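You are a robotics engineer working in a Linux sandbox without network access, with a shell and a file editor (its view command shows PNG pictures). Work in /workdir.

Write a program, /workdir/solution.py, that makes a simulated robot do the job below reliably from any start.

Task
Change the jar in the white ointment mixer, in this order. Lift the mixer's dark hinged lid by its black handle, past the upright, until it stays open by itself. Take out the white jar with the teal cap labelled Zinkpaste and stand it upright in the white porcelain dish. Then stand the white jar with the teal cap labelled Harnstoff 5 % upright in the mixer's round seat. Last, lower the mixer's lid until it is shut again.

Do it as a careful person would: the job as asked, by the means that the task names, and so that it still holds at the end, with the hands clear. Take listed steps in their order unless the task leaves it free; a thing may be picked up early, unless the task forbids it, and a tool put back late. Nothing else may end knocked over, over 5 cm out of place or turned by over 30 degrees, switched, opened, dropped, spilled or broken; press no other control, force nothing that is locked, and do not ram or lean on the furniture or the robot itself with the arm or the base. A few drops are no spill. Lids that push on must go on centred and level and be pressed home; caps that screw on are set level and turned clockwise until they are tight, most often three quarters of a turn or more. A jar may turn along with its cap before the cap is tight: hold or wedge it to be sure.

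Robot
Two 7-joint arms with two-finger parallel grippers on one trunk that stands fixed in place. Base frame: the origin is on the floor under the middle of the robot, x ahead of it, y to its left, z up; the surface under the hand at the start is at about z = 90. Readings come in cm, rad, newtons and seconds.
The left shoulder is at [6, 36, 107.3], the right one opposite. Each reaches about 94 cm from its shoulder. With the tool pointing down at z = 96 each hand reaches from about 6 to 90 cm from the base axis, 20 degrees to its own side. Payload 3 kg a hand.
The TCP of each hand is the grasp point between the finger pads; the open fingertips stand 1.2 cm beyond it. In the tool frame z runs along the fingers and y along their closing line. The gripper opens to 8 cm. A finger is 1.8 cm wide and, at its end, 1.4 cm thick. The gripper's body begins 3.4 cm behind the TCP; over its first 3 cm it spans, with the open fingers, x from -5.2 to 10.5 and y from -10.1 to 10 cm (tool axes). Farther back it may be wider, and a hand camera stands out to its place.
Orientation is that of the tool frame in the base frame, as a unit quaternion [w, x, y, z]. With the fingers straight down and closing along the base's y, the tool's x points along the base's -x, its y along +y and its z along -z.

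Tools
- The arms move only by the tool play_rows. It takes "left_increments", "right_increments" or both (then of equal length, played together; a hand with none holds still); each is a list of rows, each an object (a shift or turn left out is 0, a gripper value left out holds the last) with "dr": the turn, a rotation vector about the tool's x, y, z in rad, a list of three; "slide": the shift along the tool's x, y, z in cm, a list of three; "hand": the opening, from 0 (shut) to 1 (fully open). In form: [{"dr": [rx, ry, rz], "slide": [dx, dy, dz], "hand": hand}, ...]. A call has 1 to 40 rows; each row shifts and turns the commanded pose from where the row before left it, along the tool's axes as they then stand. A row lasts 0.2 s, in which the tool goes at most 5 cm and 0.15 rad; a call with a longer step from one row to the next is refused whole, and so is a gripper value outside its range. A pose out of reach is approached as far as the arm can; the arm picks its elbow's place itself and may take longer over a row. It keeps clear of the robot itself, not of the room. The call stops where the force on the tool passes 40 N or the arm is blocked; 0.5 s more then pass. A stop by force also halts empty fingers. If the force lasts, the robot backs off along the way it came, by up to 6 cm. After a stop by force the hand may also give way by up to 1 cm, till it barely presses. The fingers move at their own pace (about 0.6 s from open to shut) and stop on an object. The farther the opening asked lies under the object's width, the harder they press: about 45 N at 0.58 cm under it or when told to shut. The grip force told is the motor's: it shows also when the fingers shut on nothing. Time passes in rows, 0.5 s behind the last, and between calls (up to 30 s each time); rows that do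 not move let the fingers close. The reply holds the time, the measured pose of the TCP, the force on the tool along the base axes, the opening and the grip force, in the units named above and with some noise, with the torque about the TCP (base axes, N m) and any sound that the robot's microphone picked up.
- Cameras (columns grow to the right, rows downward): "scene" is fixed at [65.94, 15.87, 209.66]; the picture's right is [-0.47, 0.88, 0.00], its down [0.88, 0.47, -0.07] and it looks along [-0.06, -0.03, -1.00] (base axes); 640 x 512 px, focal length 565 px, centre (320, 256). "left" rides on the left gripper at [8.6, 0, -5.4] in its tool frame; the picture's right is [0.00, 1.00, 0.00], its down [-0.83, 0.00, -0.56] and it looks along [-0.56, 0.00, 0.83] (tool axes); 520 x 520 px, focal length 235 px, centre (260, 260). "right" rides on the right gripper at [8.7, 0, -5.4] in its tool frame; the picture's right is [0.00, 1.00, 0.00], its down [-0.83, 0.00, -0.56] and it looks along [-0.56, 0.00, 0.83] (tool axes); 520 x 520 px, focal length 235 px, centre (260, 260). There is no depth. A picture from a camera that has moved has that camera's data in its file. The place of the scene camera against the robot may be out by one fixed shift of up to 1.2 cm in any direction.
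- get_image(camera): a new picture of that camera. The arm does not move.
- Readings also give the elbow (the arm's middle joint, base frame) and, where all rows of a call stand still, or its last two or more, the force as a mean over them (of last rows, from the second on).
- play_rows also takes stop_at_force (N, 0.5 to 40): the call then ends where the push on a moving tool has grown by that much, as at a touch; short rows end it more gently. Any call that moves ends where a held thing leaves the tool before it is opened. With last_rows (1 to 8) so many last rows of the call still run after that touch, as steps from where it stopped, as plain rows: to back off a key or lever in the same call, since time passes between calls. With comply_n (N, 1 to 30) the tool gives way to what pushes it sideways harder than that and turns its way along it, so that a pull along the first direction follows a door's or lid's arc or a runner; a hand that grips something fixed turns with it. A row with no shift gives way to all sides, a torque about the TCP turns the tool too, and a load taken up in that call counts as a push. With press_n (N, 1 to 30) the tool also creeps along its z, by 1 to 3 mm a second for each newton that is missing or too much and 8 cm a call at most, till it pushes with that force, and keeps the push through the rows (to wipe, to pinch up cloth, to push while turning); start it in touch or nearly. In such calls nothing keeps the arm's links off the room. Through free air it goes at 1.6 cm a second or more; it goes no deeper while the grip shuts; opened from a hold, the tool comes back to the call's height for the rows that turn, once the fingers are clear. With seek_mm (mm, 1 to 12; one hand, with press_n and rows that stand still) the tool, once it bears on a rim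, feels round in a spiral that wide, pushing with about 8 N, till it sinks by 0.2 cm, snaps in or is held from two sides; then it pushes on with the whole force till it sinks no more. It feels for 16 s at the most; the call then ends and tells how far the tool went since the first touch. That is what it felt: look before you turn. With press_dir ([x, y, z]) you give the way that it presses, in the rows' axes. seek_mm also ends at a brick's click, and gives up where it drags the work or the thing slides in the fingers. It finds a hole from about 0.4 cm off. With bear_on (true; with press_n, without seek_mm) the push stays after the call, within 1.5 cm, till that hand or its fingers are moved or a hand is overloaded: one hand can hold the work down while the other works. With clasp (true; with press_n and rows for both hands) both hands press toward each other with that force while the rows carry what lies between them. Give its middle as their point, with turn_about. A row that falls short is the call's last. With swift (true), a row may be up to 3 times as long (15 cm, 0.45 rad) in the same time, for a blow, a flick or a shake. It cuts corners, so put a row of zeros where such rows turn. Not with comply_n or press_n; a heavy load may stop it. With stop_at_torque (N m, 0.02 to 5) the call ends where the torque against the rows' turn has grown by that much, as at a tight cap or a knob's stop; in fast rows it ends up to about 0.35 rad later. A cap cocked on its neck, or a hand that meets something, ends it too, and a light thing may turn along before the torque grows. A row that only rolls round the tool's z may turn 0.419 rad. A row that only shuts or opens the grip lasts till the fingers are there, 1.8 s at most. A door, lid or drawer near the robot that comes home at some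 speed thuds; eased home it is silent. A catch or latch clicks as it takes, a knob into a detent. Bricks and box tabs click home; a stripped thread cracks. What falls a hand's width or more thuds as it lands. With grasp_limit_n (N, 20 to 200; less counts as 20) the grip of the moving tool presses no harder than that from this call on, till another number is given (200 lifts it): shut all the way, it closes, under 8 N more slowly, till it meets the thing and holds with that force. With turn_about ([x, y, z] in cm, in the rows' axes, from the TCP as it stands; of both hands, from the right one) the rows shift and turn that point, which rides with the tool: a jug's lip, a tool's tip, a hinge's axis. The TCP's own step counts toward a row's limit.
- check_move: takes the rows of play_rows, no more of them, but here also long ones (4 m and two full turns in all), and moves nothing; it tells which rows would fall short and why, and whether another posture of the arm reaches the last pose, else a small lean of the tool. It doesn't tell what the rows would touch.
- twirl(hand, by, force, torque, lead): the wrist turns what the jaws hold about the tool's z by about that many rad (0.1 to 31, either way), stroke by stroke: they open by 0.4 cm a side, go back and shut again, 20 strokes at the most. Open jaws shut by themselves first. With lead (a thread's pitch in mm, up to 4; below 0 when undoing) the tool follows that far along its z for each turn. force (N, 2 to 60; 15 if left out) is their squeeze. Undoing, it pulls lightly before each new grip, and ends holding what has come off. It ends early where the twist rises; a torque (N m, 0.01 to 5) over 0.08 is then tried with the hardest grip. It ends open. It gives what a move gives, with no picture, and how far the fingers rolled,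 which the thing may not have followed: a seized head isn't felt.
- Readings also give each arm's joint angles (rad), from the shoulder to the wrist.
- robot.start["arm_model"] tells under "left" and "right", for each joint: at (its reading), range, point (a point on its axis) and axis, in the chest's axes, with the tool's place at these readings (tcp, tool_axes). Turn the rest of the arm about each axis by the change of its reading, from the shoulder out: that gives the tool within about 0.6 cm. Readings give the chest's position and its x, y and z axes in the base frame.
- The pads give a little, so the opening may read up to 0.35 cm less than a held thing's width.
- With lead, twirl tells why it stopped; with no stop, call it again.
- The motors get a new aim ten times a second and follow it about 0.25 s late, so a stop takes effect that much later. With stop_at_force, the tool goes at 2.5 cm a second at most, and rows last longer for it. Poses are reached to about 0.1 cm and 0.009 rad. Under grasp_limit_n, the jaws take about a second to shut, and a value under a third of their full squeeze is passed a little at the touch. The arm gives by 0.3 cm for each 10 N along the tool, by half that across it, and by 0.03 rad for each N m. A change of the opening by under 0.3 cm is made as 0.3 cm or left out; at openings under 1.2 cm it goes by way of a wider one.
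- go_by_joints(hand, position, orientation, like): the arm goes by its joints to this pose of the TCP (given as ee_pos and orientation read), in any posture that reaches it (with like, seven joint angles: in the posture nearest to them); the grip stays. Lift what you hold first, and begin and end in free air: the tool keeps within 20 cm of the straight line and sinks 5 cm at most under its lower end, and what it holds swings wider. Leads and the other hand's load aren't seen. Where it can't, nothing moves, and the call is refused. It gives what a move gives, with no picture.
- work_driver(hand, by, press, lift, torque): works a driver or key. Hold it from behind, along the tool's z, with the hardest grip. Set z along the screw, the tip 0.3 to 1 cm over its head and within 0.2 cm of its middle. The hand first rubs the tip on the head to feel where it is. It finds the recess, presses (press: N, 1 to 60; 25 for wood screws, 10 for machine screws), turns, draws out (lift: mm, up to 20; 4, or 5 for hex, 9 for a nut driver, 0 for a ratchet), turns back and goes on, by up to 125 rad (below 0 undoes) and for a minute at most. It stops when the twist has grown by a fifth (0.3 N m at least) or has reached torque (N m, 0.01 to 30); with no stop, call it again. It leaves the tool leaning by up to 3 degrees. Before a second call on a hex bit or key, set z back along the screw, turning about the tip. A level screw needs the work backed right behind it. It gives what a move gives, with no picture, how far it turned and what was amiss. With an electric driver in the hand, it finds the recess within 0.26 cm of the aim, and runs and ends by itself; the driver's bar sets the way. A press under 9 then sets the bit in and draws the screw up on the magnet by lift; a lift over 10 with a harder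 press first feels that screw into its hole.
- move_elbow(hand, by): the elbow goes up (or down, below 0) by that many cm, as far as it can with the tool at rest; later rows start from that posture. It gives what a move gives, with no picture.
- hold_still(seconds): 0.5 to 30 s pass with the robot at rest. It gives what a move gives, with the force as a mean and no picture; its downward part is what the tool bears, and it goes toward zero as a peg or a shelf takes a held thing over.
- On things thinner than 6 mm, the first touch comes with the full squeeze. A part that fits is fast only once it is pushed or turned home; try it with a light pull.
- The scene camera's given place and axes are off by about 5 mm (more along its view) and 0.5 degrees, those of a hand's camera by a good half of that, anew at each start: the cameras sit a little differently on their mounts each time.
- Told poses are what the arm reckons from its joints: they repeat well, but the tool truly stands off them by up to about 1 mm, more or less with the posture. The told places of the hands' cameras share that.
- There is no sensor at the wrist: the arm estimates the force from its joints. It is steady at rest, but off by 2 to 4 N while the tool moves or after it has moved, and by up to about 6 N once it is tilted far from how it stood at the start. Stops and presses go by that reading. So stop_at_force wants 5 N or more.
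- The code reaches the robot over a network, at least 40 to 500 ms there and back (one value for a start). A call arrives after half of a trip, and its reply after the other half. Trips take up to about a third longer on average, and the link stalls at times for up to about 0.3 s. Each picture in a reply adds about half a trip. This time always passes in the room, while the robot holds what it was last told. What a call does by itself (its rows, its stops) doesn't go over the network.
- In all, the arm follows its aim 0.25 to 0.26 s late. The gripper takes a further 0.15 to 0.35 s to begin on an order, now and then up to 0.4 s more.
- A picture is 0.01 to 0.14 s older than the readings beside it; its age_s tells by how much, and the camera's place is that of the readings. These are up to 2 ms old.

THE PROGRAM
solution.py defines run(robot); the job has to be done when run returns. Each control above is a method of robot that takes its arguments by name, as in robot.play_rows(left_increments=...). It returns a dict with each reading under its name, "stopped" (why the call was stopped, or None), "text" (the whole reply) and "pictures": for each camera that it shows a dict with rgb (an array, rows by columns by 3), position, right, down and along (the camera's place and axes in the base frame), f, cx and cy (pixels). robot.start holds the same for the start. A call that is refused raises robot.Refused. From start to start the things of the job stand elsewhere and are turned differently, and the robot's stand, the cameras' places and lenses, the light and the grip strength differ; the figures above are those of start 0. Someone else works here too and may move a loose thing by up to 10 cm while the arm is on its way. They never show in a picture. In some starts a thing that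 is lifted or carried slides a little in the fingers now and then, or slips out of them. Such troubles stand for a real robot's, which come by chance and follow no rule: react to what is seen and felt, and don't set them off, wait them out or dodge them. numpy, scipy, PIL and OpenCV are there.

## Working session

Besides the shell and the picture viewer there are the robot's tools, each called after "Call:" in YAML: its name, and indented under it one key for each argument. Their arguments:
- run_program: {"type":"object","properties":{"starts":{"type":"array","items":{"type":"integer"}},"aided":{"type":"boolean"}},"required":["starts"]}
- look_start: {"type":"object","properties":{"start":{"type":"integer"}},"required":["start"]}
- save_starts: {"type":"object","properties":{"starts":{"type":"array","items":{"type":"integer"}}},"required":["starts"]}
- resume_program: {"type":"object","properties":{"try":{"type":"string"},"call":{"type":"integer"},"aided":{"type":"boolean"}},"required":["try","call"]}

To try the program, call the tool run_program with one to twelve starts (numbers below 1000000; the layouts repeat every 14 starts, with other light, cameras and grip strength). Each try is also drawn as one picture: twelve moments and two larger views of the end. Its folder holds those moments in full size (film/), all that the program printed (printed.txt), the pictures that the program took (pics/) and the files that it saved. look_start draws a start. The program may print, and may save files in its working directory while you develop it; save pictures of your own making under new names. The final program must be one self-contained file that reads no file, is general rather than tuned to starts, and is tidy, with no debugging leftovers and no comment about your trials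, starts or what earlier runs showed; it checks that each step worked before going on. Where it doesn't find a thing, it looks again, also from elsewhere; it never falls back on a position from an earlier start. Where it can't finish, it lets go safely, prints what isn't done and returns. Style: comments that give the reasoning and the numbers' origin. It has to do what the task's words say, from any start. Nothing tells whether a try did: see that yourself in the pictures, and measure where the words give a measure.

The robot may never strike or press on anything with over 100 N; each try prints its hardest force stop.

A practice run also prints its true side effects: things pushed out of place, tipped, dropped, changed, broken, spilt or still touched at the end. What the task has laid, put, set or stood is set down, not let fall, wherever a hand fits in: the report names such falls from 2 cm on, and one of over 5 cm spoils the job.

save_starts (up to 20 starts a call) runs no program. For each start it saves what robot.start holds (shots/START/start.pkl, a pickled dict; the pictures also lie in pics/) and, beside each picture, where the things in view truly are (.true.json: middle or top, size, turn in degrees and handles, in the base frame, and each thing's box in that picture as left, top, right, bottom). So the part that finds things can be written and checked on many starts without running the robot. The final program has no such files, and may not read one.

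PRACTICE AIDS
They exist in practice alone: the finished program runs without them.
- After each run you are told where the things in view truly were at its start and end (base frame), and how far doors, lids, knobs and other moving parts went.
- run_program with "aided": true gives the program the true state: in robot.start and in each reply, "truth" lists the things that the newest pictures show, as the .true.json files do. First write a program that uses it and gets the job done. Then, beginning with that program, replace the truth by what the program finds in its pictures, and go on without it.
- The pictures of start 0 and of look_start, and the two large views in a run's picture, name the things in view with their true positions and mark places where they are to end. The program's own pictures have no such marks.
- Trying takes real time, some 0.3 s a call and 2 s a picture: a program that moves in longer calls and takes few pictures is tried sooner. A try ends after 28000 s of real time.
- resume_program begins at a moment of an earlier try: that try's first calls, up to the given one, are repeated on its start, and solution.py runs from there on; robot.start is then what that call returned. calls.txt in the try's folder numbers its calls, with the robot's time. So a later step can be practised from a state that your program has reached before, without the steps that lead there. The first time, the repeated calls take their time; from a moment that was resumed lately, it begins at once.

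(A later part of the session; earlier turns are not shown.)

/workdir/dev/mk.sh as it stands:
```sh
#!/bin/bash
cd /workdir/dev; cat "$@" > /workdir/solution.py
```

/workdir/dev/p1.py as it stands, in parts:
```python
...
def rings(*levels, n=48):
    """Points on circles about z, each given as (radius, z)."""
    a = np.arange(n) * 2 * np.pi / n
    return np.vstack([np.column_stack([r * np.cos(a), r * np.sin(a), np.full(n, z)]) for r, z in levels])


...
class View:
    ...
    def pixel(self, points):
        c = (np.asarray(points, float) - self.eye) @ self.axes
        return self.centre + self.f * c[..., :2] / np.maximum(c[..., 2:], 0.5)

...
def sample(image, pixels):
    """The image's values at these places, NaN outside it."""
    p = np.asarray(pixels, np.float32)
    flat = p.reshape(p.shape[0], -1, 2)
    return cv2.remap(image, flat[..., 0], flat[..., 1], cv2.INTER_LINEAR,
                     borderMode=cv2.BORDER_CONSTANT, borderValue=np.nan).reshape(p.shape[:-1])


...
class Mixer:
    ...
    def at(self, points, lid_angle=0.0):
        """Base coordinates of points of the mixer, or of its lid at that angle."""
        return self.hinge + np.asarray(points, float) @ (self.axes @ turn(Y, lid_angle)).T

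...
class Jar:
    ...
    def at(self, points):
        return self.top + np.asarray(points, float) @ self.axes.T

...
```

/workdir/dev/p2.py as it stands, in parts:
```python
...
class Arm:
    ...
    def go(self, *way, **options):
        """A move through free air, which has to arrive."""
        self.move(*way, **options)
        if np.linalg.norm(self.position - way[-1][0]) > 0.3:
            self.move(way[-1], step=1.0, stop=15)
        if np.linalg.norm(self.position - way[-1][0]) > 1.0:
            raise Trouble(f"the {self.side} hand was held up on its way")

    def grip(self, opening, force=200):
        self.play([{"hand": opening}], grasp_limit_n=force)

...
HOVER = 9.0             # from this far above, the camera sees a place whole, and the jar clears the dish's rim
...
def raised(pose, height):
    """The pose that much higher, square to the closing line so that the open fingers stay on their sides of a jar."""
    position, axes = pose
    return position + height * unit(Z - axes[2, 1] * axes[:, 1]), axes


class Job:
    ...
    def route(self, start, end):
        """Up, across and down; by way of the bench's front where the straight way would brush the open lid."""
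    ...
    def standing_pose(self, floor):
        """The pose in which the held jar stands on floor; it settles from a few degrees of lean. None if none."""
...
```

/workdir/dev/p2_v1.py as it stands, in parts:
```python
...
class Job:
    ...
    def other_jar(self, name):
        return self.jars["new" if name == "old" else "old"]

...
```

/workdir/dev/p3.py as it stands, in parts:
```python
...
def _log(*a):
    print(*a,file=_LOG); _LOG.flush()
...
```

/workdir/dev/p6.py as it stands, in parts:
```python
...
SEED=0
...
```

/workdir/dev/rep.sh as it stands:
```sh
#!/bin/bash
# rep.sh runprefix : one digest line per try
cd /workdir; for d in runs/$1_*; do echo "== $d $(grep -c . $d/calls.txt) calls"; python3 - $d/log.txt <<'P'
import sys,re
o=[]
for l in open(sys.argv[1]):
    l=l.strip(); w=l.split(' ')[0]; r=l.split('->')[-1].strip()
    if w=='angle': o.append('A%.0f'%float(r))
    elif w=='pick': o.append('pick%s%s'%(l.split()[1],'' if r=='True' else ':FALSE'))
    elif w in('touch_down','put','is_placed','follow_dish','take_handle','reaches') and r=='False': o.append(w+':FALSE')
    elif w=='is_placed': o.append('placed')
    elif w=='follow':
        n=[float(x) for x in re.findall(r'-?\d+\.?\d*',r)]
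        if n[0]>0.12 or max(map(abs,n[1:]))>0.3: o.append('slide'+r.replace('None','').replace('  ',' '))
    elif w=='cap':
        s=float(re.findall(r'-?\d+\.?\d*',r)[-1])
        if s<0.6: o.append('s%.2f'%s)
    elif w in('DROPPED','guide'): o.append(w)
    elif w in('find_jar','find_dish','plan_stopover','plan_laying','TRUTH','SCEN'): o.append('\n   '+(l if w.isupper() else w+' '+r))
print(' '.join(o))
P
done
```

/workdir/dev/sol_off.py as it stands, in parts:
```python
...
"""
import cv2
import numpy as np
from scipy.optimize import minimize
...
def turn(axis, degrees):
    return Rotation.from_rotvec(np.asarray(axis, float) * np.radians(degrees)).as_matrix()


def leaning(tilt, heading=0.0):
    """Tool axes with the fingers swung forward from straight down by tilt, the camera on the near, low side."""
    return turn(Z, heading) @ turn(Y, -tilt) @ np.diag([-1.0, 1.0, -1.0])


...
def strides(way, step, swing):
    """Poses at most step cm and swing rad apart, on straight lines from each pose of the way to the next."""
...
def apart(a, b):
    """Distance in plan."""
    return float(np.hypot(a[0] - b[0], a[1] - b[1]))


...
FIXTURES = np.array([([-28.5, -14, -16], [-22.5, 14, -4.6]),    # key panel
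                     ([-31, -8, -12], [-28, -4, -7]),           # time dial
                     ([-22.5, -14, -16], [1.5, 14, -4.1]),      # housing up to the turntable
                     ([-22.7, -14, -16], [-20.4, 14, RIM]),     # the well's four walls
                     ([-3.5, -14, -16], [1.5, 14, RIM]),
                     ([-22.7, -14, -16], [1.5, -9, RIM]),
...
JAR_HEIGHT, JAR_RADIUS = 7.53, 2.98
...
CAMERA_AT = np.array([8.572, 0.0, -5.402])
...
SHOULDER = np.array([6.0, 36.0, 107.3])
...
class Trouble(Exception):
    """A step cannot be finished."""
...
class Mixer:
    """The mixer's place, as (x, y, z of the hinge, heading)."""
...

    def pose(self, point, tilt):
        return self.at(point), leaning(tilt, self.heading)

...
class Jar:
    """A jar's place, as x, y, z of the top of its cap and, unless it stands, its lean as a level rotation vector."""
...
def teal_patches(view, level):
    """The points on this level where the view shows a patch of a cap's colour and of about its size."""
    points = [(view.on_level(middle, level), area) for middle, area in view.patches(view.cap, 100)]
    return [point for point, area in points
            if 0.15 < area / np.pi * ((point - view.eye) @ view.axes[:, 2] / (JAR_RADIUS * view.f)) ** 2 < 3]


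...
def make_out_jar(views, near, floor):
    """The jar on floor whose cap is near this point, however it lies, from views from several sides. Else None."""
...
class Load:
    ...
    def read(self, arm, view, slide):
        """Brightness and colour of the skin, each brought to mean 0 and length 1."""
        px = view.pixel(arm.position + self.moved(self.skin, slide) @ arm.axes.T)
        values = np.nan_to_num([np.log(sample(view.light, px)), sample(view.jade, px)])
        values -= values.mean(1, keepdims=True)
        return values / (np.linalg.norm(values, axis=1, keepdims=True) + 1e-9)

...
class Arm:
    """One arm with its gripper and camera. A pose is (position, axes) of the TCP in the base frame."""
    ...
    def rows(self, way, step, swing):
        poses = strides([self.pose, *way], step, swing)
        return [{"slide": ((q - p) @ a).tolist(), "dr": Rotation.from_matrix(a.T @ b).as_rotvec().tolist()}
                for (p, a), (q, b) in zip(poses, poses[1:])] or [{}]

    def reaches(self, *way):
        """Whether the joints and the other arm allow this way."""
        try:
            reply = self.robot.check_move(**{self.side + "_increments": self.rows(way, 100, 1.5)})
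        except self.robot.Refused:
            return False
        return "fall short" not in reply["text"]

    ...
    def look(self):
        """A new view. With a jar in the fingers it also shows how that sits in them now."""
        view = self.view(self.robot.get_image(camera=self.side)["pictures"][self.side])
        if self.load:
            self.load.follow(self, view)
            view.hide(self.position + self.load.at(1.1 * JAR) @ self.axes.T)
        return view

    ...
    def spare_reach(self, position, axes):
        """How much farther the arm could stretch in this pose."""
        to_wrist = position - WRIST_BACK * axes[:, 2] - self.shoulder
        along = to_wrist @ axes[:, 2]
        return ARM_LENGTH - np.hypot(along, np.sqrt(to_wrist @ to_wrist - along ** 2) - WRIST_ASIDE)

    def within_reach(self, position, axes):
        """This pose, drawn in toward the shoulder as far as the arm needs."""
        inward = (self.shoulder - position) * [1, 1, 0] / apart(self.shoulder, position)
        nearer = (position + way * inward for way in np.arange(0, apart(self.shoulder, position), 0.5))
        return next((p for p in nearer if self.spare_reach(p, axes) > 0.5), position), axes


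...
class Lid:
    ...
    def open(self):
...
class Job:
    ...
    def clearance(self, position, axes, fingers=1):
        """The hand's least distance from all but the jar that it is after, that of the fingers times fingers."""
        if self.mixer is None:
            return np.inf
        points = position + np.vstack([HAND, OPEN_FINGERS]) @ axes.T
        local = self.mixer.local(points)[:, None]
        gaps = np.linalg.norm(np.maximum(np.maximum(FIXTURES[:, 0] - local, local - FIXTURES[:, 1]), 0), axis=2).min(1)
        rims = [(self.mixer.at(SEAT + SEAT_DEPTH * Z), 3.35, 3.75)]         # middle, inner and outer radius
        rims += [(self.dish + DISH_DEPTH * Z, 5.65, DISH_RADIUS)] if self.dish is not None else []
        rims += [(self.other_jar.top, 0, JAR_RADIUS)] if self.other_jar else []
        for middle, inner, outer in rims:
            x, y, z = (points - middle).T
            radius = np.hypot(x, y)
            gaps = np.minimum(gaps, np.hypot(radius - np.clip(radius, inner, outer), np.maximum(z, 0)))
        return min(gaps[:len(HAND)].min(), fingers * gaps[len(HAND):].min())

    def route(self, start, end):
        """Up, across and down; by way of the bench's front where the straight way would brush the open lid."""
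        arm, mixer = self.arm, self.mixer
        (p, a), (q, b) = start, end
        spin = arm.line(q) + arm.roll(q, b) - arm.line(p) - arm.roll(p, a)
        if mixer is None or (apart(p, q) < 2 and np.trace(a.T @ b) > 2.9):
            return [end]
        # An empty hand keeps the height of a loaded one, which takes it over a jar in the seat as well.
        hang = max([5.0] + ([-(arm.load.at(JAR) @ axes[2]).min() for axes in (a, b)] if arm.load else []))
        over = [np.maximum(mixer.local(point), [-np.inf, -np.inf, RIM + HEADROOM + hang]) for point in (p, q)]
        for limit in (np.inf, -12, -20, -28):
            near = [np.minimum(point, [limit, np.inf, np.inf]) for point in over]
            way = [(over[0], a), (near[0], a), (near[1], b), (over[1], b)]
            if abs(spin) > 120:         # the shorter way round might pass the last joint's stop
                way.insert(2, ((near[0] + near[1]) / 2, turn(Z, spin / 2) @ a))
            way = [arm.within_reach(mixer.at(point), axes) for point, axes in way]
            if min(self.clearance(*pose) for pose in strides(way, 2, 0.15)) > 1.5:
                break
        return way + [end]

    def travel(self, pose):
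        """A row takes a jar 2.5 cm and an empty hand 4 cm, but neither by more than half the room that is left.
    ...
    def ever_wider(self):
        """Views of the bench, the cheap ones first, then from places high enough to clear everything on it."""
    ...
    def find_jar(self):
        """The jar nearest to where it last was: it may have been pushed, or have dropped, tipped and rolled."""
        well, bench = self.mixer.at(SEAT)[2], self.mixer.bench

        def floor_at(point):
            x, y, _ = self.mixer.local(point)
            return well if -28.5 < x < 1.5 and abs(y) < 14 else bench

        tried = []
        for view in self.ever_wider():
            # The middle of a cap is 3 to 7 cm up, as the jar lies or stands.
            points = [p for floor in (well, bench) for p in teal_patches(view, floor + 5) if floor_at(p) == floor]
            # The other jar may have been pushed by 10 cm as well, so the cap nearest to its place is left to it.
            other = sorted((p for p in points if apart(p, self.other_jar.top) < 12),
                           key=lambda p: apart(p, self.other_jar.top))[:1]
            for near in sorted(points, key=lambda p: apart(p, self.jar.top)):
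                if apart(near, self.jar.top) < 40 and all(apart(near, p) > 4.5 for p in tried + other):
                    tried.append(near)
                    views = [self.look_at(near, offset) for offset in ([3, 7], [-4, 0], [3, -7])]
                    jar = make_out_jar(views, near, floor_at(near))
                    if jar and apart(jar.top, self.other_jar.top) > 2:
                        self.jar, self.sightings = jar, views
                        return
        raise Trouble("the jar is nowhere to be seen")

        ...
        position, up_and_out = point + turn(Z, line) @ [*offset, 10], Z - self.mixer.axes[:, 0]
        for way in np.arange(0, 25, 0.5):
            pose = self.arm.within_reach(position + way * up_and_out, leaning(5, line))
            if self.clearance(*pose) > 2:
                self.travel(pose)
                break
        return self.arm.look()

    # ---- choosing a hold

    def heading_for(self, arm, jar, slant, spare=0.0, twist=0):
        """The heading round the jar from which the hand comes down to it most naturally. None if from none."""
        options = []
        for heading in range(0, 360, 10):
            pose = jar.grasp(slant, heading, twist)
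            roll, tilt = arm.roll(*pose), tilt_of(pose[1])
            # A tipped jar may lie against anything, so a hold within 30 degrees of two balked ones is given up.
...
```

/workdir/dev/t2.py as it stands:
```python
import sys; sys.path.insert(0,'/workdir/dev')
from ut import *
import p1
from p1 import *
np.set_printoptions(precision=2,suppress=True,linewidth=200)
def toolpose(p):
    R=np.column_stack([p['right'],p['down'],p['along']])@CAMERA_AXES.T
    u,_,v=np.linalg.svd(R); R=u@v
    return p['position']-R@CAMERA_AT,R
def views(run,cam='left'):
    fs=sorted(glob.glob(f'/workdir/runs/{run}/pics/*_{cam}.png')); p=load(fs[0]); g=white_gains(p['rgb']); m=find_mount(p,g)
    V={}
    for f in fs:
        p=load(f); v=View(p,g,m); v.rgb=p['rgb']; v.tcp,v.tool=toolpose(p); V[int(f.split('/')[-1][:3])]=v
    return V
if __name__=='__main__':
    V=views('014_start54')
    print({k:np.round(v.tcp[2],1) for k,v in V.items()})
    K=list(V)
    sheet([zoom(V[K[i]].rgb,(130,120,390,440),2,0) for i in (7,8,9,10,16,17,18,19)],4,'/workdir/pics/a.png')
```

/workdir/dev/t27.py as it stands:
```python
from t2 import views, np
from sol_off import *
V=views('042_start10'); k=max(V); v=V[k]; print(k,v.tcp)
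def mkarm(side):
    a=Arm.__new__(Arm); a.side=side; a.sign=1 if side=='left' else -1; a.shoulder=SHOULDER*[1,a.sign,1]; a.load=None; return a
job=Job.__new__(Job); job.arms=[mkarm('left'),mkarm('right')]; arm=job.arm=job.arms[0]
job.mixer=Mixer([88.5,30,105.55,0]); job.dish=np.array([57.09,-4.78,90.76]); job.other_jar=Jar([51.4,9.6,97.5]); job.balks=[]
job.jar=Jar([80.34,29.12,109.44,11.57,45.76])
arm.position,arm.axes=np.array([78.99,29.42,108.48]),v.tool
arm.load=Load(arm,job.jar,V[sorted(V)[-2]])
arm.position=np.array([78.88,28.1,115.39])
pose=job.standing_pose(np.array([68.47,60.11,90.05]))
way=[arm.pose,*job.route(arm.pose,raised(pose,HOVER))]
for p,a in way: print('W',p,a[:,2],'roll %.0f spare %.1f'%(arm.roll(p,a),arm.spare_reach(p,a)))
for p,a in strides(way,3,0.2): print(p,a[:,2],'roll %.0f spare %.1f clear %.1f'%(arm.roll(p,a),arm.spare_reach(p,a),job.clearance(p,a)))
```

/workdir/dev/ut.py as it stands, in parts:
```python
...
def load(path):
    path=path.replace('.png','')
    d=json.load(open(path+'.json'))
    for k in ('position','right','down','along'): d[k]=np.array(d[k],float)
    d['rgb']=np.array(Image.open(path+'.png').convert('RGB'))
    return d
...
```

```bash
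cd /workdir/dev; cat > ed.py <<'E'
def sub(f,pairs):
    s=open(f).read()
    for a,b in pairs:
        assert s.count(a)==1,(f,a,s.count(a)); s=s.replace(a,b)
    open(f,'w').write(s)
def between(f,a,b):
    s=open(f).read(); return s[s.index(a):s.index(b)]
E
python - <<'E'
from ed import *
sub('p1.py',[('import cv2\n','from itertools import islice, permutations\n\nimport cv2\n'),
('''    def pose(self, point, tilt):
''','''    def distances(self, points):
        """How far each point is from the mixer, the work top and the shelf."""
        local = self.local(points)[:, None]
        return np.linalg.norm(np.maximum(np.maximum(FIXTURES[:, 0] - local, local - FIXTURES[:, 1]), 0), axis=2).min(1)

    def pose(self, point, tilt):
''')])
sub('p2.py',[
('self.rows(way, 100, 1.5)','self.rows(way, 100, 0.6)'),
('''        local = self.mixer.local(points)[:, None]
        gaps = np.linalg.norm(np.maximum(np.maximum(FIXTURES[:, 0] - local, local - FIXTURES[:, 1]), 0), axis=2).min(1)
''','''        gaps = self.mixer.distances(points)
'''),
('''by way of the bench's front where the straight way would brush the open lid."""''','''nearer to the robot where the straight way brushes the open lid or leaves the reach."""'''),
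('''            if min(self.clearance(*pose) for pose in strides(way, 2, 0.15)) > 1.5:
''','''            if all(self.clearance(*pose) > 1.5 and arm.spare_reach(*pose) > -0.5 for pose in strides(way, 2, 0.15)):
'''),
(between('p2.py','        tried = []\n        for view in self.ever_wider():','    # ---- choosing a hold'),
'''        def travelled(pair):
            # Either jar may have been pushed by 10 cm, so being out of view counts for a little more than that.
            return sum(12 if p is None else apart(p, jar.top) for p, jar in zip(pair, (self.jar, self.other_jar)))

        tried = []
        for view in self.ever_wider():
            # The middle of a cap is 3 to 7 cm up, as the jar lies or stands.
            points = [p for floor in (well, bench) for p in teal_patches(view, floor + 5) if floor_at(p) == floor]
            _, other = min(permutations(points + [None, None], 2), key=travelled)
            for near in sorted(points, key=lambda p: apart(p, self.jar.top)):
                if near is not other and apart(near, self.jar.top) < 40 and all(apart(near, p) > 4.5 for p in tried):
                    tried.append(near)
                    views = list(islice(self.views_of(near), 3))
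                    jar = make_out_jar(views, near, floor_at(near))
                    if jar and apart(jar.top, self.other_jar.top) > 2:
                        self.jar, self.sightings = jar, views
                        return
        raise Trouble("the jar is nowhere to be seen")

    def views_of(self, point):
        """Views of a point from all round and 10 cm over it, or as near as is clear, where the mixer leaves it open."""
        line, up_and_out = self.arm.line(point), Z - self.mixer.axes[:, 0]
        for offset in ([3, 7], [-4, 0], [3, -7], [-4, -11], [-4, 11], [10, -8], [10, 8], [3, -14], [3, 14]):
            position = point + turn(Z, line) @ [*offset, 10]
            poses = (self.arm.within_reach(position + way / 2 * up_and_out, leaning(5, line)) for way in range(50))
            for position, axes in islice((pose for pose in poses if self.clearance(*pose) > 2), 1):
                gaps = self.mixer.distances(np.linspace(point, position + axes @ CAMERA_AT, 20))
                if gaps.min() > min(gaps[0], JAR_RADIUS) - 0.3 and gaps[1:].min() > 0:
                    self.travel((position, axes))
                    yield self.arm.look()

'''),
])
E
awk 'length>120' p1.py p2.py; cat p1.py p2.py > sol_off.py; python t27.py | awk '/^W/{print} !/^W/{if(m==""||$(NF-2)<m)m=$(NF-2)} END{print "min spare",m}'
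cat > t28.py <<'E'
from t2 import np
from sol_off import *
def mkarm(side):
    a=Arm.__new__(Arm); a.side=side; a.sign=1 if side=='left' else -1; a.shoulder=SHOULDER*[1,a.sign,1]; a.load=None; return a
job=Job.__new__(Job); job.arms=[mkarm('left'),mkarm('right')]; arm=job.arm=job.arms[0]
job.mixer=Mixer([83.5,25,105.5,0]); job.dish=np.array([70,-4,90.7]); job.other_jar=Jar([70,-4,98.2]); job.balks=[]
got=[]
job.travel=lambda pose: got.append(pose[0]); arm.look=lambda: None
for x in np.arange(45,90,3):
    row=''
    for y in np.arange(-15,62,1.5):
        l=job.mixer.local([x,y,0]); inside=-28.5<l[0]<1.5 and abs(l[1])<14
        n=len(list(job.views_of(np.array([x,y,106.7 if inside else 95]))))
        row+=str(n)
    print(x,row)
E
python t28.py
```

```text
W [ 78.88  28.1  115.39] [ 0.49  0.12 -0.86] roll -178 spare 11.1
W [ 78.88  28.1  115.66] [ 0.49  0.12 -0.86] roll -178 spare 11.0
W [ 60.5   28.1  115.66] [ 0.49  0.12 -0.86] roll -176 spare 27.2
W [ 60.5   43.21 115.66] [-0.44  0.25 -0.86] roll -55 spare 7.9
W [ 60.5   58.33 115.66] [-0.   -0.82 -0.57] roll 68 spare 7.5
W [ 68.46  58.33 115.66] [-0.   -0.82 -0.57] roll 70 spare 1.5
W [ 68.46  58.33 105.66] [-0.   -0.82 -0.57] roll 70 spare 3.9
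min spare 0.5
45 9999999999999999999999999999999999999999999999999999
48 9999999999999999999999999999999999999999999999999999
51 9999999999999999998769999989999999999999999999999999
54 9999999999999885588754005689999999999767999999999999
57 9999999999997764449999999999999999994555789999999999
60 9999999999887744449999999999999999994445679999999999
63 9999999999887654449999999999999999994445678899999999
66 9999999999777654449999999999999999994445578899999999
69 9999999999777644449999999999999999994445577799999999
72 9999999999877644449999999999999999994445577799999999
75 9999999999887644449999999999999999994445677799999999
78 9999999999887644449999999999999999994445677899999999
81 9999999999987744449999999999999999994445678899999999
84 9999999999997744445100000000000000054445778999999999
87 9999999999997654000000000000000000000245779999999999
```

```bash
cd /workdir/dev; python - <<'E'
from ed import *
sub('p2.py',[('''                if near is not other and apart(near, self.jar.top) < 40 and all(apart(near, p) > 4.5 for p in tried):
''','''                if apart(near, self.jar.top) < 40 and all(p is None or apart(near, p) > 4.5 for p in tried + [other]):
''')])
E
awk 'length>120' p1.py p2.py; ./mk.sh p1.py p2.py p3.py p6.py
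```

```text
(no output)
```

Call:
run_program:
  starts: [10,2]

```text
start 10: the program ran to its end; ended at 458 s after 216 calls; force stops 0; side effects: none; picture: runs/043_start10/film.png
truly, at the start (base frame, cm): ointment mixer lid middle [77.3, 30.0, 109.6], turned to -0.0 degrees (shut 0.0, open 100.0); catch dish top [65.5, -5.6, 90.7], turned -91.0 degrees; mixing jar middle [53.0, 11.0, 93.6], turned -90.0 degrees; lid middle [53.0, 11.0, 96.8], turned -90.0 degrees
truly, at the end (base frame, cm): ointment mixer lid middle [77.3, 30.0, 109.6], turned to -0.0 degrees (shut 0.0, open 100.0); mixing jar middle [65.5, -5.6, 94.3], turned 119.0 degrees; catch dish top [65.5, -5.6, 90.7], turned -91.0 degrees
truly, parts that move: ointment mixer lid turns from 0 (shut) to 100 (open) degrees: -0 at the start, -0 to 100 on the way, -0 at the end; ointment mixer stop key slides from 0 (shut) to 2 (open) mm: -0 at the start, -0 to -0 on the way, -0 at the end; ointment mixer start key slides from 0 (shut) to 2 (open) mm: -0 at the start, -0 to -0 on the way, -0 at the end; ointment mixer power switch turns from -12 (shut) to 12 (open) degrees: -12 at the start, -12 to -12 on the way, -12 at the end; ointment mixer time dial turns from 0 (shut) to 180 (open) degrees: 0 at the start, 0 to 0 on the way, 0 at the end; making bench first unit first drawer slides from 0 (shut) to 430 (open) mm: 0 at the start, 0 to 0 on the way, 0 at the end; mixer cup turns from 0 (shut) to 360 (open) degrees: -0 at the start, -0 to 0.3 on the way, 0.1 at the end; hotplate stirrer heat dial turns from 0 (shut) to 240 (open) degrees: 0 at the start, 0 to 0 on the way, 0 at the end
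The jar slipped from the fingers.
The jar slipped from the fingers.
The jar is changed and the lid is shut.

start 2: the program ran to its end; ended at 330 s after 196 calls; force stops 0; side effects: none; picture: runs/043_start2/film.png
truly, at the start (base frame, cm): ointment mixer lid middle [72.3, 25.0, 109.6], turned to -0.0 degrees (shut 0.0, open 100.0); catch dish top [69.8, -3.5, 90.7], turned -176.0 degrees; mixing jar middle [48.0, 6.0, 93.6], turned -90.0 degrees; lid middle [48.0, 6.0, 96.8], turned -90.0 degrees; ointment mixer power switch middle [57.9, 13.5, 100.3], turned to -12.0 degrees (shut -12.0, open 12.0)
truly, at the end (base frame, cm): ointment mixer lid middle [72.3, 25.0, 109.6], turned to -0.0 degrees (shut 0.0, open 100.0); mixing jar middle [69.8, -3.3, 94.3], turned 10.0 degrees; catch dish top [69.8, -3.5, 90.7], turned -176.0 degrees; ointment mixer start key middle [58.0, 23.0, 100.1], slid to -0.0 (shut 0.0, open 0.2)
truly, parts that move: ointment mixer lid turns from 0 (shut) to 100 (open) degrees: -0 at the start, -0 to 100 on the way, -0 at the end; ointment mixer power switch turns from -12 (shut) to 12 (open) degrees: -12 at the start, -12 to -12 on the way, -12 at the end; ointment mixer stop key slides from 0 (shut) to 2 (open) mm: -0 at the start, -0 to -0 on the way, -0 at the end; ointment mixer start key slides from 0 (shut) to 2 (open) mm: -0 at the start, -0 to -0 on the way, -0 at the end; ointment mixer time dial turns from 0 (shut) to 180 (open) degrees: 0 at the start, 0 to 0 on the way, 0 at the end; making bench first unit first drawer slides from 0 (shut) to 430 (open) mm: 0 at the start, 0 to 0 on the way, 0 at the end; mixer cup turns from 0 (shut) to 360 (open) degrees: -0 at the start, -0.6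 to 0.3 on the way, -0.6 at the end; hotplate stirrer heat dial turns from 0 (shut) to 240 (open) degrees: 0 at the start, 0 to 0 on the way, 0 at the end
The jar slipped from the fingers.
The jar slipped from the fingers.
The jar is changed and the lid is shut.
```

```bash
cd /workdir/dev; cp p1.py p1_v5.py; cp p2.py p2_v5.py; cat > p7.py <<'E'

# ---- dev: one drop per jar at a random point of its carry
_put=Job.put; _todo={}; SEED=1
def _scen(self,goal,follow=None):
    if 'rng' not in _todo: _todo['rng']=np.random.default_rng(int(self.robot.start['pictures']['left']['rgb'].sum())+SEED)
    rng=_todo['rng']; arm=self.arm
    v=arm.view(self.robot.get_image(camera=arm.side)['pictures'][arm.side])
    P=arm.position+arm.load.at(rings(*((2.8,-d) for d in np.arange(3,7.4,0.1))))@arm.axes.T
    _log('SCEN stripes done',self.done,'%.2f'%np.nanmean(sample(v.red,v.pixel(P))>0.06))
    if self.done not in _todo and self.done<3:
        _todo[self.done]=1
        way=strides([raised(arm.pose,-3),arm.pose,*self.route(arm.pose,raised(self.standing_pose(goal()),HOVER))],1,0.1)
        k=int(len(way)*rng.uniform()**1.5); p,a=way[k]
        a=turn(turn(Z,rng.uniform(0,360))@Y,rng.uniform(0,9))@a
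        _log('SCEN drop',k,len(way),p)
        if k>3: arm.go(*way[3:k+1])
        if k<=3 and self.clearance(p,a)>1.5 or self.clearance(p,a)>1.5 and arm.spare_reach(p,a)>0: arm.go((p,a),step=1)
        arm.grip(1.0)
    return _put(self,goal,follow)
Job.put=_scen
E
./mk.sh p1.py p2.py p3.py p7.py; cd ..; dev/rep.sh 043
```

```text
== runs/043_start10 216 calls

   SCEN moved the dish [-8.17  0.55  0.  ] 
   SCEN moved the Harnstoff jar [-1.57 -1.39  0.  ] A0 A84 guide A100 pick(10) 
   SCEN well [-2.01  0.63  0.  ] DROPPED 
   find_jar None [ 79.83  29.85 109.79   3.54  38.29] 
   plan_stopover (-65 [68.44 60.11 90.03]) pick(-65) 
   find_jar None [68.31 60.26 97.56  0.    0.  ] pick(10) 
   find_dish None follow_dish:FALSE placed s0.46 pick(10):FALSE 
   find_jar None [53.02 11.06 97.55  0.    0.  ] pick(10) 
   SCEN seat [-0.77 -1.26  0.  ] DROPPED 
   find_jar None [ 78.72  33.89 108.42 -56.08  32.5 ] 
   plan_stopover (-55 [58.35  8.12 90.03]) s0.59 s0.48 pick(-55) 
   find_jar None [58.44  8.14 97.57  0.    0.  ] pick(10) placed placed A100 guide A71 A2 A-0
== runs/043_start2 196 calls

   SCEN moved the dish [9.28 2.18 0.  ] 
   SCEN moved the Harnstoff jar [ 5.18 -6.06  0.  ] A-0 A100 pick(25) 
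   SCEN well [0.87 2.4  0.  ] DROPPED 
   find_jar None [ 69.36  21.42 108.84  46.34 -28.5 ] 
   plan_stopover (-25 [58.27 -0.91 89.97]) pick(-25) 
   find_jar None [58.45 -0.89 97.5   0.    0.  ] pick(25) 
   find_dish None follow_dish:FALSE placed s0.00 pick(10):FALSE 
   find_jar None [48.05  6.03 97.47  0.    0.  ] pick(10) 
   SCEN seat [-1.32 -0.06  0.  ] DROPPED 
   find_jar None [ 74.51  26.17 109.49 -11.55  33.09] 
   plan_stopover (25 [58.3   3.09 89.97]) pick(25) 
   find_jar None [58.34  3.09 97.48  0.    0.  ] pick(10) placed placed A100 guide A71 A-0
```

Call:
run_program:
  starts: [0,1,4,7,9,11]

```text
start 0: the program ran to its end; ended at 323 s after 198 calls; force stops 0; side effects: none; picture: runs/044_start0/film.png
truly, at the start (base frame, cm): ointment mixer lid middle [72.3, 30.0, 109.6], turned to -0.0 degrees (shut 0.0, open 100.0); catch dish top [82.6, -4.1, 90.7], turned 18.0 degrees; mixing jar middle [48.0, 11.0, 93.6], turned -90.0 degrees; lid middle [48.0, 11.0, 96.8], turned -90.0 degrees
truly, at the end (base frame, cm): ointment mixer lid middle [89.5, 30.0, 115.8], turned to 100.0 degrees (shut 0.0, open 100.0); mixing jar middle [82.5, -4.1, 94.3], turned 170.0 degrees; catch dish top [82.6, -4.1, 90.7], turned 18.0 degrees; mixing jar middle [71.5, 30.1, 105.4], turned -176.0 degrees; mixer cup seat top [71.5, 30.0, 101.7], turned -90.0 degrees; lid middle [82.5, -4.1, 97.5], turned 170.0 degrees; ointment mixer power switch middle [57.9, 18.5, 100.3], turned to -12.0 degrees (shut -12.0, open 12.0); lid middle [71.5, 30.1, 108.6], turned -176.0 degrees; porcelain dish middle [82.6, -4.1, 92.1], turned 18.0 degrees; mixer cup middle [71.5, 30.0, 101.4], turned to 0.2 degrees (shut 0.0, open 360.0); ointment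 mixer stop key middle [58.0, 23.5, 100.1], slid to -0.0 (shut 0.0, open 0.2); ointment mixer middle [70.0, 30.0, 97.5], turned -90.0 degrees; ointment mixer start key middle [58.0, 28.0, 100.1], slid to -0.0 (shut 0.0, open 0.2); hotplate stirrer heat dial middle [59.5, -18.3, 98.0], turned to 0.0 degrees (shut 0.0, open 240.0); ointment mixer cord middle [95.6, 16.5, 92.6]; ointment mixer time dial middle [54.0, 24.0, 96.0], turned to 0.0 degrees (shut 0.0, open 180.0)
truly, parts that move: ointment mixer lid turns from 0 (shut) to 100 (open) degrees: -0 at the start, -0 to 100 on the way, 100 at the end; ointment mixer stop key slides from 0 (shut) to 2 (open) mm: -0 at the start, -0 to -0 on the way, -0 at the end; ointment mixer start key slides from 0 (shut) to 2 (open) mm: -0 at the start, -0 to -0 on the way, -0 at the end; ointment mixer power switch turns from -12 (shut) to 12 (open) degrees: -12 at the start, -12 to -12 on the way, -12 at the end; ointment mixer time dial turns from 0 (shut) to 180 (open) degrees: 0 at the start, 0 to 0 on the way, 0 at the end; making bench first unit first drawer slides from 0 (shut) to 430 (open) mm: 0 at the start, 0 to 0 on the way, 0 at the end; mixer cup turns from 0 (shut) to 360 (open) degrees: -0 at the start, -0 to 0.2 on the way, 0.2 at the end; hotplate stirrer heat dial turns from 0 (shut) to 240 (open) degrees: 0 at the start, 0 to 0 on the way, 0 at the end
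The jar slipped from the fingers.
t169 [ 47.84  10.94 113.22]  heard: thud
The jar slipped from the fingers.
Stopped: the left hand was held up on its way. Not done: shut the lid.

start 1: the program ran to its end; ended at 149 s after 103 calls; force stops 0; side effects: none; picture: runs/044_start1/film.png
truly, at the start (base frame, cm): ointment mixer lid middle [72.3, 25.0, 109.6], turned to -0.0 degrees (shut 0.0, open 100.0); catch dish top [72.8, -1.3, 90.7], turned 12.0 degrees; mixing jar middle [48.0, 6.0, 93.6], turned -90.0 degrees
truly, at the end (base frame, cm): ointment mixer lid middle [89.5, 25.0, 115.8], turned to 100.0 degrees (shut 0.0, open 100.0); mixing jar middle [72.8, -1.3, 94.3], turned -103.0 degrees; catch dish top [72.8, -1.3, 90.7], turned 12.0 degrees; mixing jar middle [46.1, -27.5, 3.0], turned -37.0 degrees; mixer cup seat top [71.5, 25.0, 101.7], turned -90.0 degrees; ointment mixer start key middle [58.0, 23.0, 100.1], slid to -0.0 (shut 0.0, open 0.2); ointment mixer stop key middle [58.0, 18.5, 100.1], slid to -0.0 (shut 0.0, open 0.2); ointment mixer power switch middle [58.1, 13.5, 100.3], turned to 11.9 degrees (shut -12.0, open 12.0); ointment mixer time dial middle [54.0, 19.0, 96.0], turned to 0.0 degrees (shut 0.0, open 180.0); mixer cup middle [71.5, 25.0, 101.4], turned to 0.0 degrees (shut 0.0, open 360.0)
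truly, parts that move: ointment mixer lid turns from 0 (shut) to 100 (open) degrees: -0 at the start, -0 to 100 on the way, 100 at the end; ointment mixer stop key slides from 0 (shut) to 2 (open) mm: -0 at the start, -0 to -0 on the way, -0 at the end; ointment mixer start key slides from 0 (shut) to 2 (open) mm: -0 at the start, -0 to -0 on the way, -0 at the end; ointment mixer power switch turns from -12 (shut) to 12 (open) degrees: -12 at the start, -12 to 11.9 on the way, 11.9 at the end; ointment mixer time dial turns from 0 (shut) to 180 (open) degrees: 0 at the start, 0 to 0 on the way, 0 at the end; making bench first unit first drawer slides from 0 (shut) to 430 (open) mm: 0 at the start, 0 to 0 on the way, 0 at the end; mixer cup turns from 0 (shut) to 360 (open) degrees: -0 at the start, -0 to 0.1 on the way, 0 at the end; hotplate stirrer heat dial turns from 0 (shut) to 240 (open) degrees: 0 at the start, 0 to 0 on the way, 0 at the end
The jar slipped from the fingers.
t110 [ 57.08  13.32 114.91]  heard: thud, thud, thud, thud
The jar slipped from the fingers.
Stopped: the jar is nowhere to be seen. Not done: stand the Harnstoff jar in the seat; shut the lid.

start 4: the program ran to its end; ended at 245 s after 158 calls; force stops 0; side effects: none; picture: runs/044_start4/film.png
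truly, at the start (base frame, cm): ointment mixer lid middle [72.3, 30.0, 109.6], turned to -0.0 degrees (shut 0.0, open 100.0); catch dish top [67.7, 1.2, 90.7], turned 96.0 degrees; mixing jar middle [48.0, 11.0, 93.6], turned -90.0 degrees; lid middle [48.0, 11.0, 96.8], turned -90.0 degrees
truly, at the end (base frame, cm): ointment mixer lid middle [72.3, 30.0, 109.6], turned to -0.0 degrees (shut 0.0, open 100.0); mixing jar middle [67.6, 1.2, 94.3], turned 15.0 degrees; catch dish top [67.7, 1.2, 90.7], turned 96.0 degrees; ointment mixer start key middle [58.0, 28.0, 100.1], slid to -0.0 (shut 0.0, open 0.2); ointment mixer stop key middle [58.0, 23.5, 100.1], slid to -0.0 (shut 0.0, open 0.2)
truly, parts that move: ointment mixer lid turns from 0 (shut) to 100 (open) degrees: -0 at the start, -0 to 100 on the way, -0 at the end; ointment mixer stop key slides from 0 (shut) to 2 (open) mm: -0 at the start, -0 to -0 on the way, -0 at the end; ointment mixer start key slides from 0 (shut) to 2 (open) mm: -0 at the start, -0 to -0 on the way, -0 at the end; ointment mixer power switch turns from -12 (shut) to 12 (open) degrees: -12 at the start, -12 to -12 on the way, -12 at the end; ointment mixer time dial turns from 0 (shut) to 180 (open) degrees: 0 at the start, 0 to 0 on the way, 0 at the end; making bench first unit first drawer slides from 0 (shut) to 430 (open) mm: 0 at the start, 0 to 0 on the way, 0 at the end; mixer cup turns from 0 (shut) to 360 (open) degrees: -0 at the start, -0.1 to 0.9 on the way, 0.9 at the end; hotplate stirrer heat dial turns from 0 (shut) to 240 (open) degrees: 0 at the start, 0 to 0 on the way, 0 at the end
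The jar slipped from the fingers.
The jar slipped from the fingers.
The jar is changed and the lid is shut.

start 7: the program ran to its end; ended at 172 s after 117 calls; force stops 0; side effects: none; picture: runs/044_start7/film.png
truly, at the start (base frame, cm): ointment mixer lid middle [72.3, 25.0, 109.6], turned to -0.0 degrees (shut 0.0, open 100.0); catch dish top [61.2, -0.5, 90.7], turned -66.0 degrees; mixing jar middle [48.0, 6.0, 93.6], turned -90.0 degrees
truly, at the end (base frame, cm): ointment mixer lid middle [89.5, 25.0, 115.8], turned to 100.0 degrees (shut 0.0, open 100.0); mixing jar middle [61.7, 0.0, 94.3], turned -103.0 degrees; catch dish top [61.2, -0.5, 90.7], turned -66.0 degrees; mixer cup seat top [71.5, 25.0, 101.7], turned -90.0 degrees; ointment mixer start key middle [58.0, 23.0, 100.1], slid to -0.0 (shut 0.0, open 0.2); ointment mixer stop key middle [58.0, 18.5, 100.1], slid to -0.0 (shut 0.0, open 0.2); ointment mixer power switch middle [57.9, 13.5, 100.3], turned to -12.0 degrees (shut -12.0, open 12.0); ointment mixer time dial middle [54.0, 19.0, 96.0], turned to 0.0 degrees (shut 0.0, open 180.0); mixer cup middle [71.5, 25.0, 101.4], turned to 0.0 degrees (shut 0.0, open 360.0)
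truly, parts that move: ointment mixer lid turns from 0 (shut) to 100 (open) degrees: -0 at the start, -0 to 100 on the way, 100 at the end; ointment mixer stop key slides from 0 (shut) to 2 (open) mm: -0 at the start, -0 to -0 on the way, -0 at the end; ointment mixer start key slides from 0 (shut) to 2 (open) mm: -0 at the start, -0 to -0 on the way, -0 at the end; ointment mixer power switch turns from -12 (shut) to 12 (open) degrees: -12 at the start, -12 to -12 on the way, -12 at the end; ointment mixer time dial turns from 0 (shut) to 180 (open) degrees: 0 at the start, 0 to 0 on the way, 0 at the end; making bench first unit first drawer slides from 0 (shut) to 430 (open) mm: 0 at the start, 0 to 0 on the way, 0 at the end; mixer cup turns from 0 (shut) to 360 (open) degrees: -0 at the start, -0 to 0.1 on the way, 0 at the end; hotplate stirrer heat dial turns from 0 (shut) to 240 (open) degrees: 0 at the start, 0 to 0 on the way, 0 at the end
t56 [ 71.35  25.07 113.86] stopped in row 3 (left hand): the held thing left the tool; the commanded pose is now the measured o
The jar slipped from the fingers.
The jar slipped from the fingers.
t145 [ 59.36  15.19 115.04]  heard: thud
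t147 [ 59.36  15.19 115.03]  heard: thud
The jar slipped from the fingers.
Stopped: the jar is nowhere to be seen. Not done: stand the Harnstoff jar in the seat; shut the lid.

start 9: the program ran to its end; ended at 241 s after 130 calls; force stops 0; side effects: none; picture: runs/044_start9/film.png
truly, at the start (base frame, cm): ointment mixer lid middle [72.3, 35.0, 109.6], turned to -0.0 degrees (shut 0.0, open 100.0); catch dish top [67.8, 7.7, 90.7], turned -151.0 degrees; mixing jar middle [48.0, 16.0, 93.6], turned -90.0 degrees
truly, at the end (base frame, cm): ointment mixer lid middle [72.3, 35.0, 109.6], turned to -0.0 degrees (shut 0.0, open 100.0); mixing jar middle [67.7, 7.8, 94.3], turned -108.0 degrees; catch dish top [67.8, 7.7, 90.7], turned -151.0 degrees; ointment mixer start key middle [58.0, 33.0, 100.1], slid to -0.0 (shut 0.0, open 0.2); ointment mixer stop key middle [58.0, 28.5, 100.1], slid to -0.0 (shut 0.0, open 0.2); ointment mixer power switch middle [57.9, 23.5, 100.3], turned to -12.0 degrees (shut -12.0, open 12.0)
truly, parts that move: ointment mixer lid turns from 0 (shut) to 100 (open) degrees: -0 at the start, -0 to 100 on the way, -0 at the end; ointment mixer stop key slides from 0 (shut) to 2 (open) mm: -0 at the start, -0 to -0 on the way, -0 at the end; ointment mixer start key slides from 0 (shut) to 2 (open) mm: -0 at the start, -0 to -0 on the way, -0 at the end; ointment mixer power switch turns from -12 (shut) to 12 (open) degrees: -12 at the start, -12 to -12 on the way, -12 at the end; ointment mixer time dial turns from 0 (shut) to 180 (open) degrees: 0 at the start, 0 to 0 on the way, 0 at the end; making bench first unit first drawer slides from 0 (shut) to 430 (open) mm: 0 at the start, 0 to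 0 on the way, 0 at the end; mixer cup turns from 0 (shut) to 360 (open) degrees: 0 at the start, 0 to 0 on the way, -0 at the end; hotplate stirrer heat dial turns from 0 (shut) to 240 (open) degrees: 0 at the start, 0 to 0 on the way, 0 at the end
The jar slipped from the fingers.
t130 [ 50.22  17.75 114.34]  heard: thud
The jar slipped from the fingers.
The jar is changed and the lid is shut.

start 11: the program ran to its end; ended at 175 s after 117 calls; force stops 0; side effects: cream jar was dropped, not set down; mixing jar was let fall 11 cm into its place; picture: runs/044_start11/film.png
truly, at the start (base frame, cm): ointment mixer lid middle [72.3, 30.0, 109.6], turned to -0.0 degrees (shut 0.0, open 100.0); catch dish top [73.2, 5.1, 90.7], turned -42.0 degrees; mixing jar middle [48.0, 11.0, 93.6], turned -90.0 degrees
truly, at the end (base frame, cm): ointment mixer lid middle [89.5, 30.0, 115.8], turned to 100.0 degrees (shut 0.0, open 100.0); mixing jar middle [72.9, 4.9, 94.3], turned -36.0 degrees; catch dish top [73.2, 5.1, 90.7], turned -42.0 degrees; mixer cup seat top [71.5, 30.0, 101.7], turned -90.0 degrees; ointment mixer stop key middle [58.0, 23.5, 100.1], slid to -0.0 (shut 0.0, open 0.2); ointment mixer start key middle [58.0, 28.0, 100.1], slid to -0.0 (shut 0.0, open 0.2); ointment mixer power switch middle [57.9, 18.5, 100.3], turned to -12.0 degrees (shut -12.0, open 12.0); ointment mixer time dial middle [54.0, 24.0, 96.0], turned to 0.0 degrees (shut 0.0, open 180.0); mixer cup middle [71.5, 30.0, 101.4], turned to 0.0 degrees (shut 0.0, open 360.0)
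truly, parts that move: ointment mixer lid turns from 0 (shut) to 100 (open) degrees: -0 at the start, -0 to 100 on the way, 100 at the end; ointment mixer stop key slides from 0 (shut) to 2 (open) mm: -0 at the start, -0 to -0 on the way, -0 at the end; ointment mixer start key slides from 0 (shut) to 2 (open) mm: -0 at the start, -0 to -0 on the way, -0 at the end; ointment mixer power switch turns from -12 (shut) to 12 (open) degrees: -12 at the start, -12 to -12 on the way, -12 at the end; ointment mixer time dial turns from 0 (shut) to 180 (open) degrees: 0 at the start, 0 to 0 on the way, 0 at the end; making bench first unit first drawer slides from 0 (shut) to 430 (open) mm: 0 at the start, 0 to 0 on the way, 0 at the end; mixer cup turns from 0 (shut) to 360 (open) degrees: -0 at the start, -0 to -0 on the way, 0 at the end; hotplate stirrer heat dial turns from 0 (shut) to 240 (open) degrees: 0 at the start, 0 to 0 on the way, 0 at the end
t62 [ 72.83   5.33 110.5 ]  heard: thud
The jar slipped from the fingers.
t90 [ 72.94   5.56 102.84] stopped in row 3 (left hand): the held thing left the tool; the commanded pose is now the measured o
The jar slipped from the fingers.
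t149 [ 59.31  20.3  115.  ]  heard: thud
t150 [ 59.3  20.3 115. ]  heard: thud, thud, thud
The jar slipped from the fingers.
Stopped: the jar is nowhere to be seen. Not done: stand the Harnstoff jar in the seat; shut the lid.
```

```bash
cd /workdir; dev/rep.sh 044 | grep -A22 "start0 \|start11" | cut -c1-150 | grep -v "^$" | head -48; tail -22 runs/044_start0/log.txt | cut -c1-170; grep -h stripes runs/044_*/log.txt | sort | awk '{printf "%s:%s ",$4,$5}'
```

```text
== runs/044_start0 198 calls
A-0 A100 pick(35) 
   SCEN stripes done 1 0.03 
   SCEN drop 15 60 [ 71.49  19.08 114.81] DROPPED 
   find_jar None [ 70.28  27.22 109.37 -49.89   1.13] 
   plan_stopover (10 [63.63  4.02 90.01]) pick(10) 
   SCEN stripes done 1 0.11 
   find_jar None [63.56  4.03 97.49  0.    0.  ] pick(35) 
   SCEN stripes done 1 0.17 placed pick(10) 
   SCEN stripes done 2 0.01 
   SCEN drop 14 47 [ 47.88  10.97 113.22] DROPPED 
   find_jar None [ 48.93  33.14  92.88 -90.     0.85] 
   plan_stopover None 
   plan_laying (90 ([52.81  2.76 93.4 ] R)) s0.29 pick(90 
   find_jar None [ 50.53   5.81  92.94 -48.44 -75.85] 
   plan_stopover (45 [53.43 59.99 90.01]) pick(45) 
   SCEN stripes done 2 0.13 
   find_jar None [53.75 59.93 97.47  0.    0.  ] pick(10) 
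   SCEN stripes done 2 0.06 placed
== runs/044_start1 103 calls
A-0 A100 s0.57 pick(10) 
   SCEN stripes done 1 0.04 
   SCEN drop 1 42 [ 71.36  25.06 112.04] DROPPED 
--
== runs/044_start11 117 calls
A-0 A100 pick(10) 
   SCEN stripes done 1 0.04 
   SCEN drop 33 40 [ 72.88   5.34 110.38] DROPPED 
   find_jar None [72.97  5.61 98.23  0.    0.  ] pick(10) DROPPED 
   find_jar None [73.19  5.5  98.23  0.    0.  ] pick(10) 
   SCEN stripes done 1 0.04 placed pick(10) 
   SCEN stripes done 2 0.01 
   SCEN drop 30 47 [ 59.31  20.32 115.  ] DROPPED
== runs/044_start4 158 calls
A-0 A100 pick(10) 
   SCEN stripes done 1 0.03 
   SCEN drop 2 45 [ 71.45  29.97 113.  ] DROPPED 
   find_jar None [ 74.96  27.84 109.02  26.32  43.84] 
   plan_stopover (-75 [53.14  0.05 89.96]) pick(-75) 
   SCEN stripes done 1 0.00 
   find_jar None [53.16 -0.31 97.51  0.    0.  ] pick(10) 
   SCEN stripes done 1 0.15 placed pick(10) 
   SCEN stripes done 2 0.01 
   SCEN drop 35 47 [ 63.07  23.14 115.17] DROPPED 
   find_jar None [ 65.46  26.84 108.95   0.     0.  ] pick(10) 
   SCEN stripes done 2 0.07 placed placed A100 guide A72 A-0
== runs/044_start7 117 calls
pick (10) -> True 
    t301 l [ 53.65  60.02 102.19] w 5.75 F [-1.1, 0.3, -0.2] q6 0.935 
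follow  -> None -1.00 [ 0.01 -0.1  -0.03]
SCEN stripes done 2 0.06
    t306 l [ 71.52  30.05 115.81] w 5.75 F [-1.3, -0.6, -0.8] q6 1.272 
follow  -> None -1.00 [-0.02  0.04 -0.04]
    t308 l [ 71.42  30.04 111.4 ] w 5.75 F [-1.0, -0.4, 0.5] q6 1.187 
follow  -> None -1.00 [-0.01 -0.02  0.04]
    t312 l [ 71.41  30.03 106.87] w 5.75 F [-0.6, -0.8, 1.5] q6 1.093 stopped in row 18 (left hand): TOUCH
touch_down ([ 71.45  30.07 106.82] R) -> True 
follow  -> None -1.00 [-0.06 -0.    0.05]
    t314 l [ 71.41  30.03 106.87] w 8.0 F [-0.8, -1.0, 1.4] q6 1.093 
    t316 l [ 71.41  30.04 115.86] w 8.0 F [-1.0, 0.1, -0.1] q6 1.272 
put (. None) -> True 
carry (left 10 . None) -> True 
    t316 l [ 71.53  29.98 115.76] w 8.0 F [-1.4, -0.1, 0.5] q6 1.272 
cap [ 71.57  30.   109.27   0.     0.  ] -> ([ 71.5   30.03 109.3    0.     0.  ] [0.98])
is_placed (. None) -> True 
    t320 l [ 74.08   5.51 114.41] w 8.0 F [-0.9, -1.1, 0.4] q6 1.616 
    t321 l [ 74.12   5.48 114.26] w 8.0 F [-0.5, -0.5, 1.1] q6 1.613 
    t322 l [ 74.12   5.47 114.26] w 8.0 F [-0.5, -0.4, 1.1] q6 1.613 
    t323 l [ 73.98   5.55 114.88] w 8.0 F [-1.3, -0.8, 0.6] q6 1.621 
1:0.00 1:0.03 1:0.03 1:0.03 1:0.03 1:0.03 1:0.04 1:0.04 1:0.04 1:0.04 1:0.04 1:0.11 1:0.15 1:0.17 2:0.01 2:0.01 2:0.01 2:0.01 2:0.01 2:0.01 2:0.02 2:0.06 2:0.07 2:0.13 
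```

```bash
cd /workdir; tail -7 runs/044_start0/calls.txt; grep -n "is_placed" -B4 runs/044_start0/log.txt | head -6 | cut -c1-150; cat dev/p1.py dev/p2.py > solution.py; cat >> solution.py <<'E'

def run(robot):
    np.set_printoptions(precision=2,suppress=True)
    def mkarm(side):
        a=Arm.__new__(Arm); a.robot=robot; a.side=side; a.sign=1 if side=='left' else -1; a.shoulder=SHOULDER*[1,a.sign,1]; a.load=None; a.note(robot.start); return a
    job=Job.__new__(Job); job.arms=[mkarm('left'),mkarm('right')]; arm=job.arm=job.arms[0]
    job.mixer=Mixer([83.5,30,105.5,0]); job.dish=np.array([82.6,-4.1,90.7]); job.other_jar=Jar([71.5,30,109.3]); job.balks=[]
    job.jar=Jar([82.5,-4.1,98.2])
    print(robot.start['left_joint angles'],robot.start['left_elbow'])
    goal=arm.within_reach(*raised((job.jar.top - 2.5 * Z, arm.axes), HOVER)); print(goal[0],[p for p,a in job.route(arm.pose,goal)])
    n=Arm.note
    def note(self,r):
        n(self,r); print([l[:400] for l in r['text'].split('\n') if not l.startswith(('right','chest','left_ft','left_w','left_g','left_o'))])
    Arm.note=note
    try: job.travel(goal)
    except Trouble: print('trouble')
    print(robot.check_move(left_increments=arm.rows([goal],100,1))['text'])
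E
```

```text
192 315.5 s play_rows
193 316.4 s play_rows
194 316.6 s get_image
195 319.9 s play_rows
196 320.8 s play_rows
197 321.6 s play_rows
198 322.6 s play_rows
105-carry (left 35 . .) -> True 
106-    t150 l [ 82.51  -4.25 104.74] w 8.0 F [-1.9, -1.3, 0.7] q6 0.618 
107-cap [82.55 -4.2  98.22  0.    0.  ] -> ([82.48 -4.15 98.25  0.    0.  ] [0.99])
108-follow_dish (.) -> True 
109:is_placed (. .) -> True 
--
```

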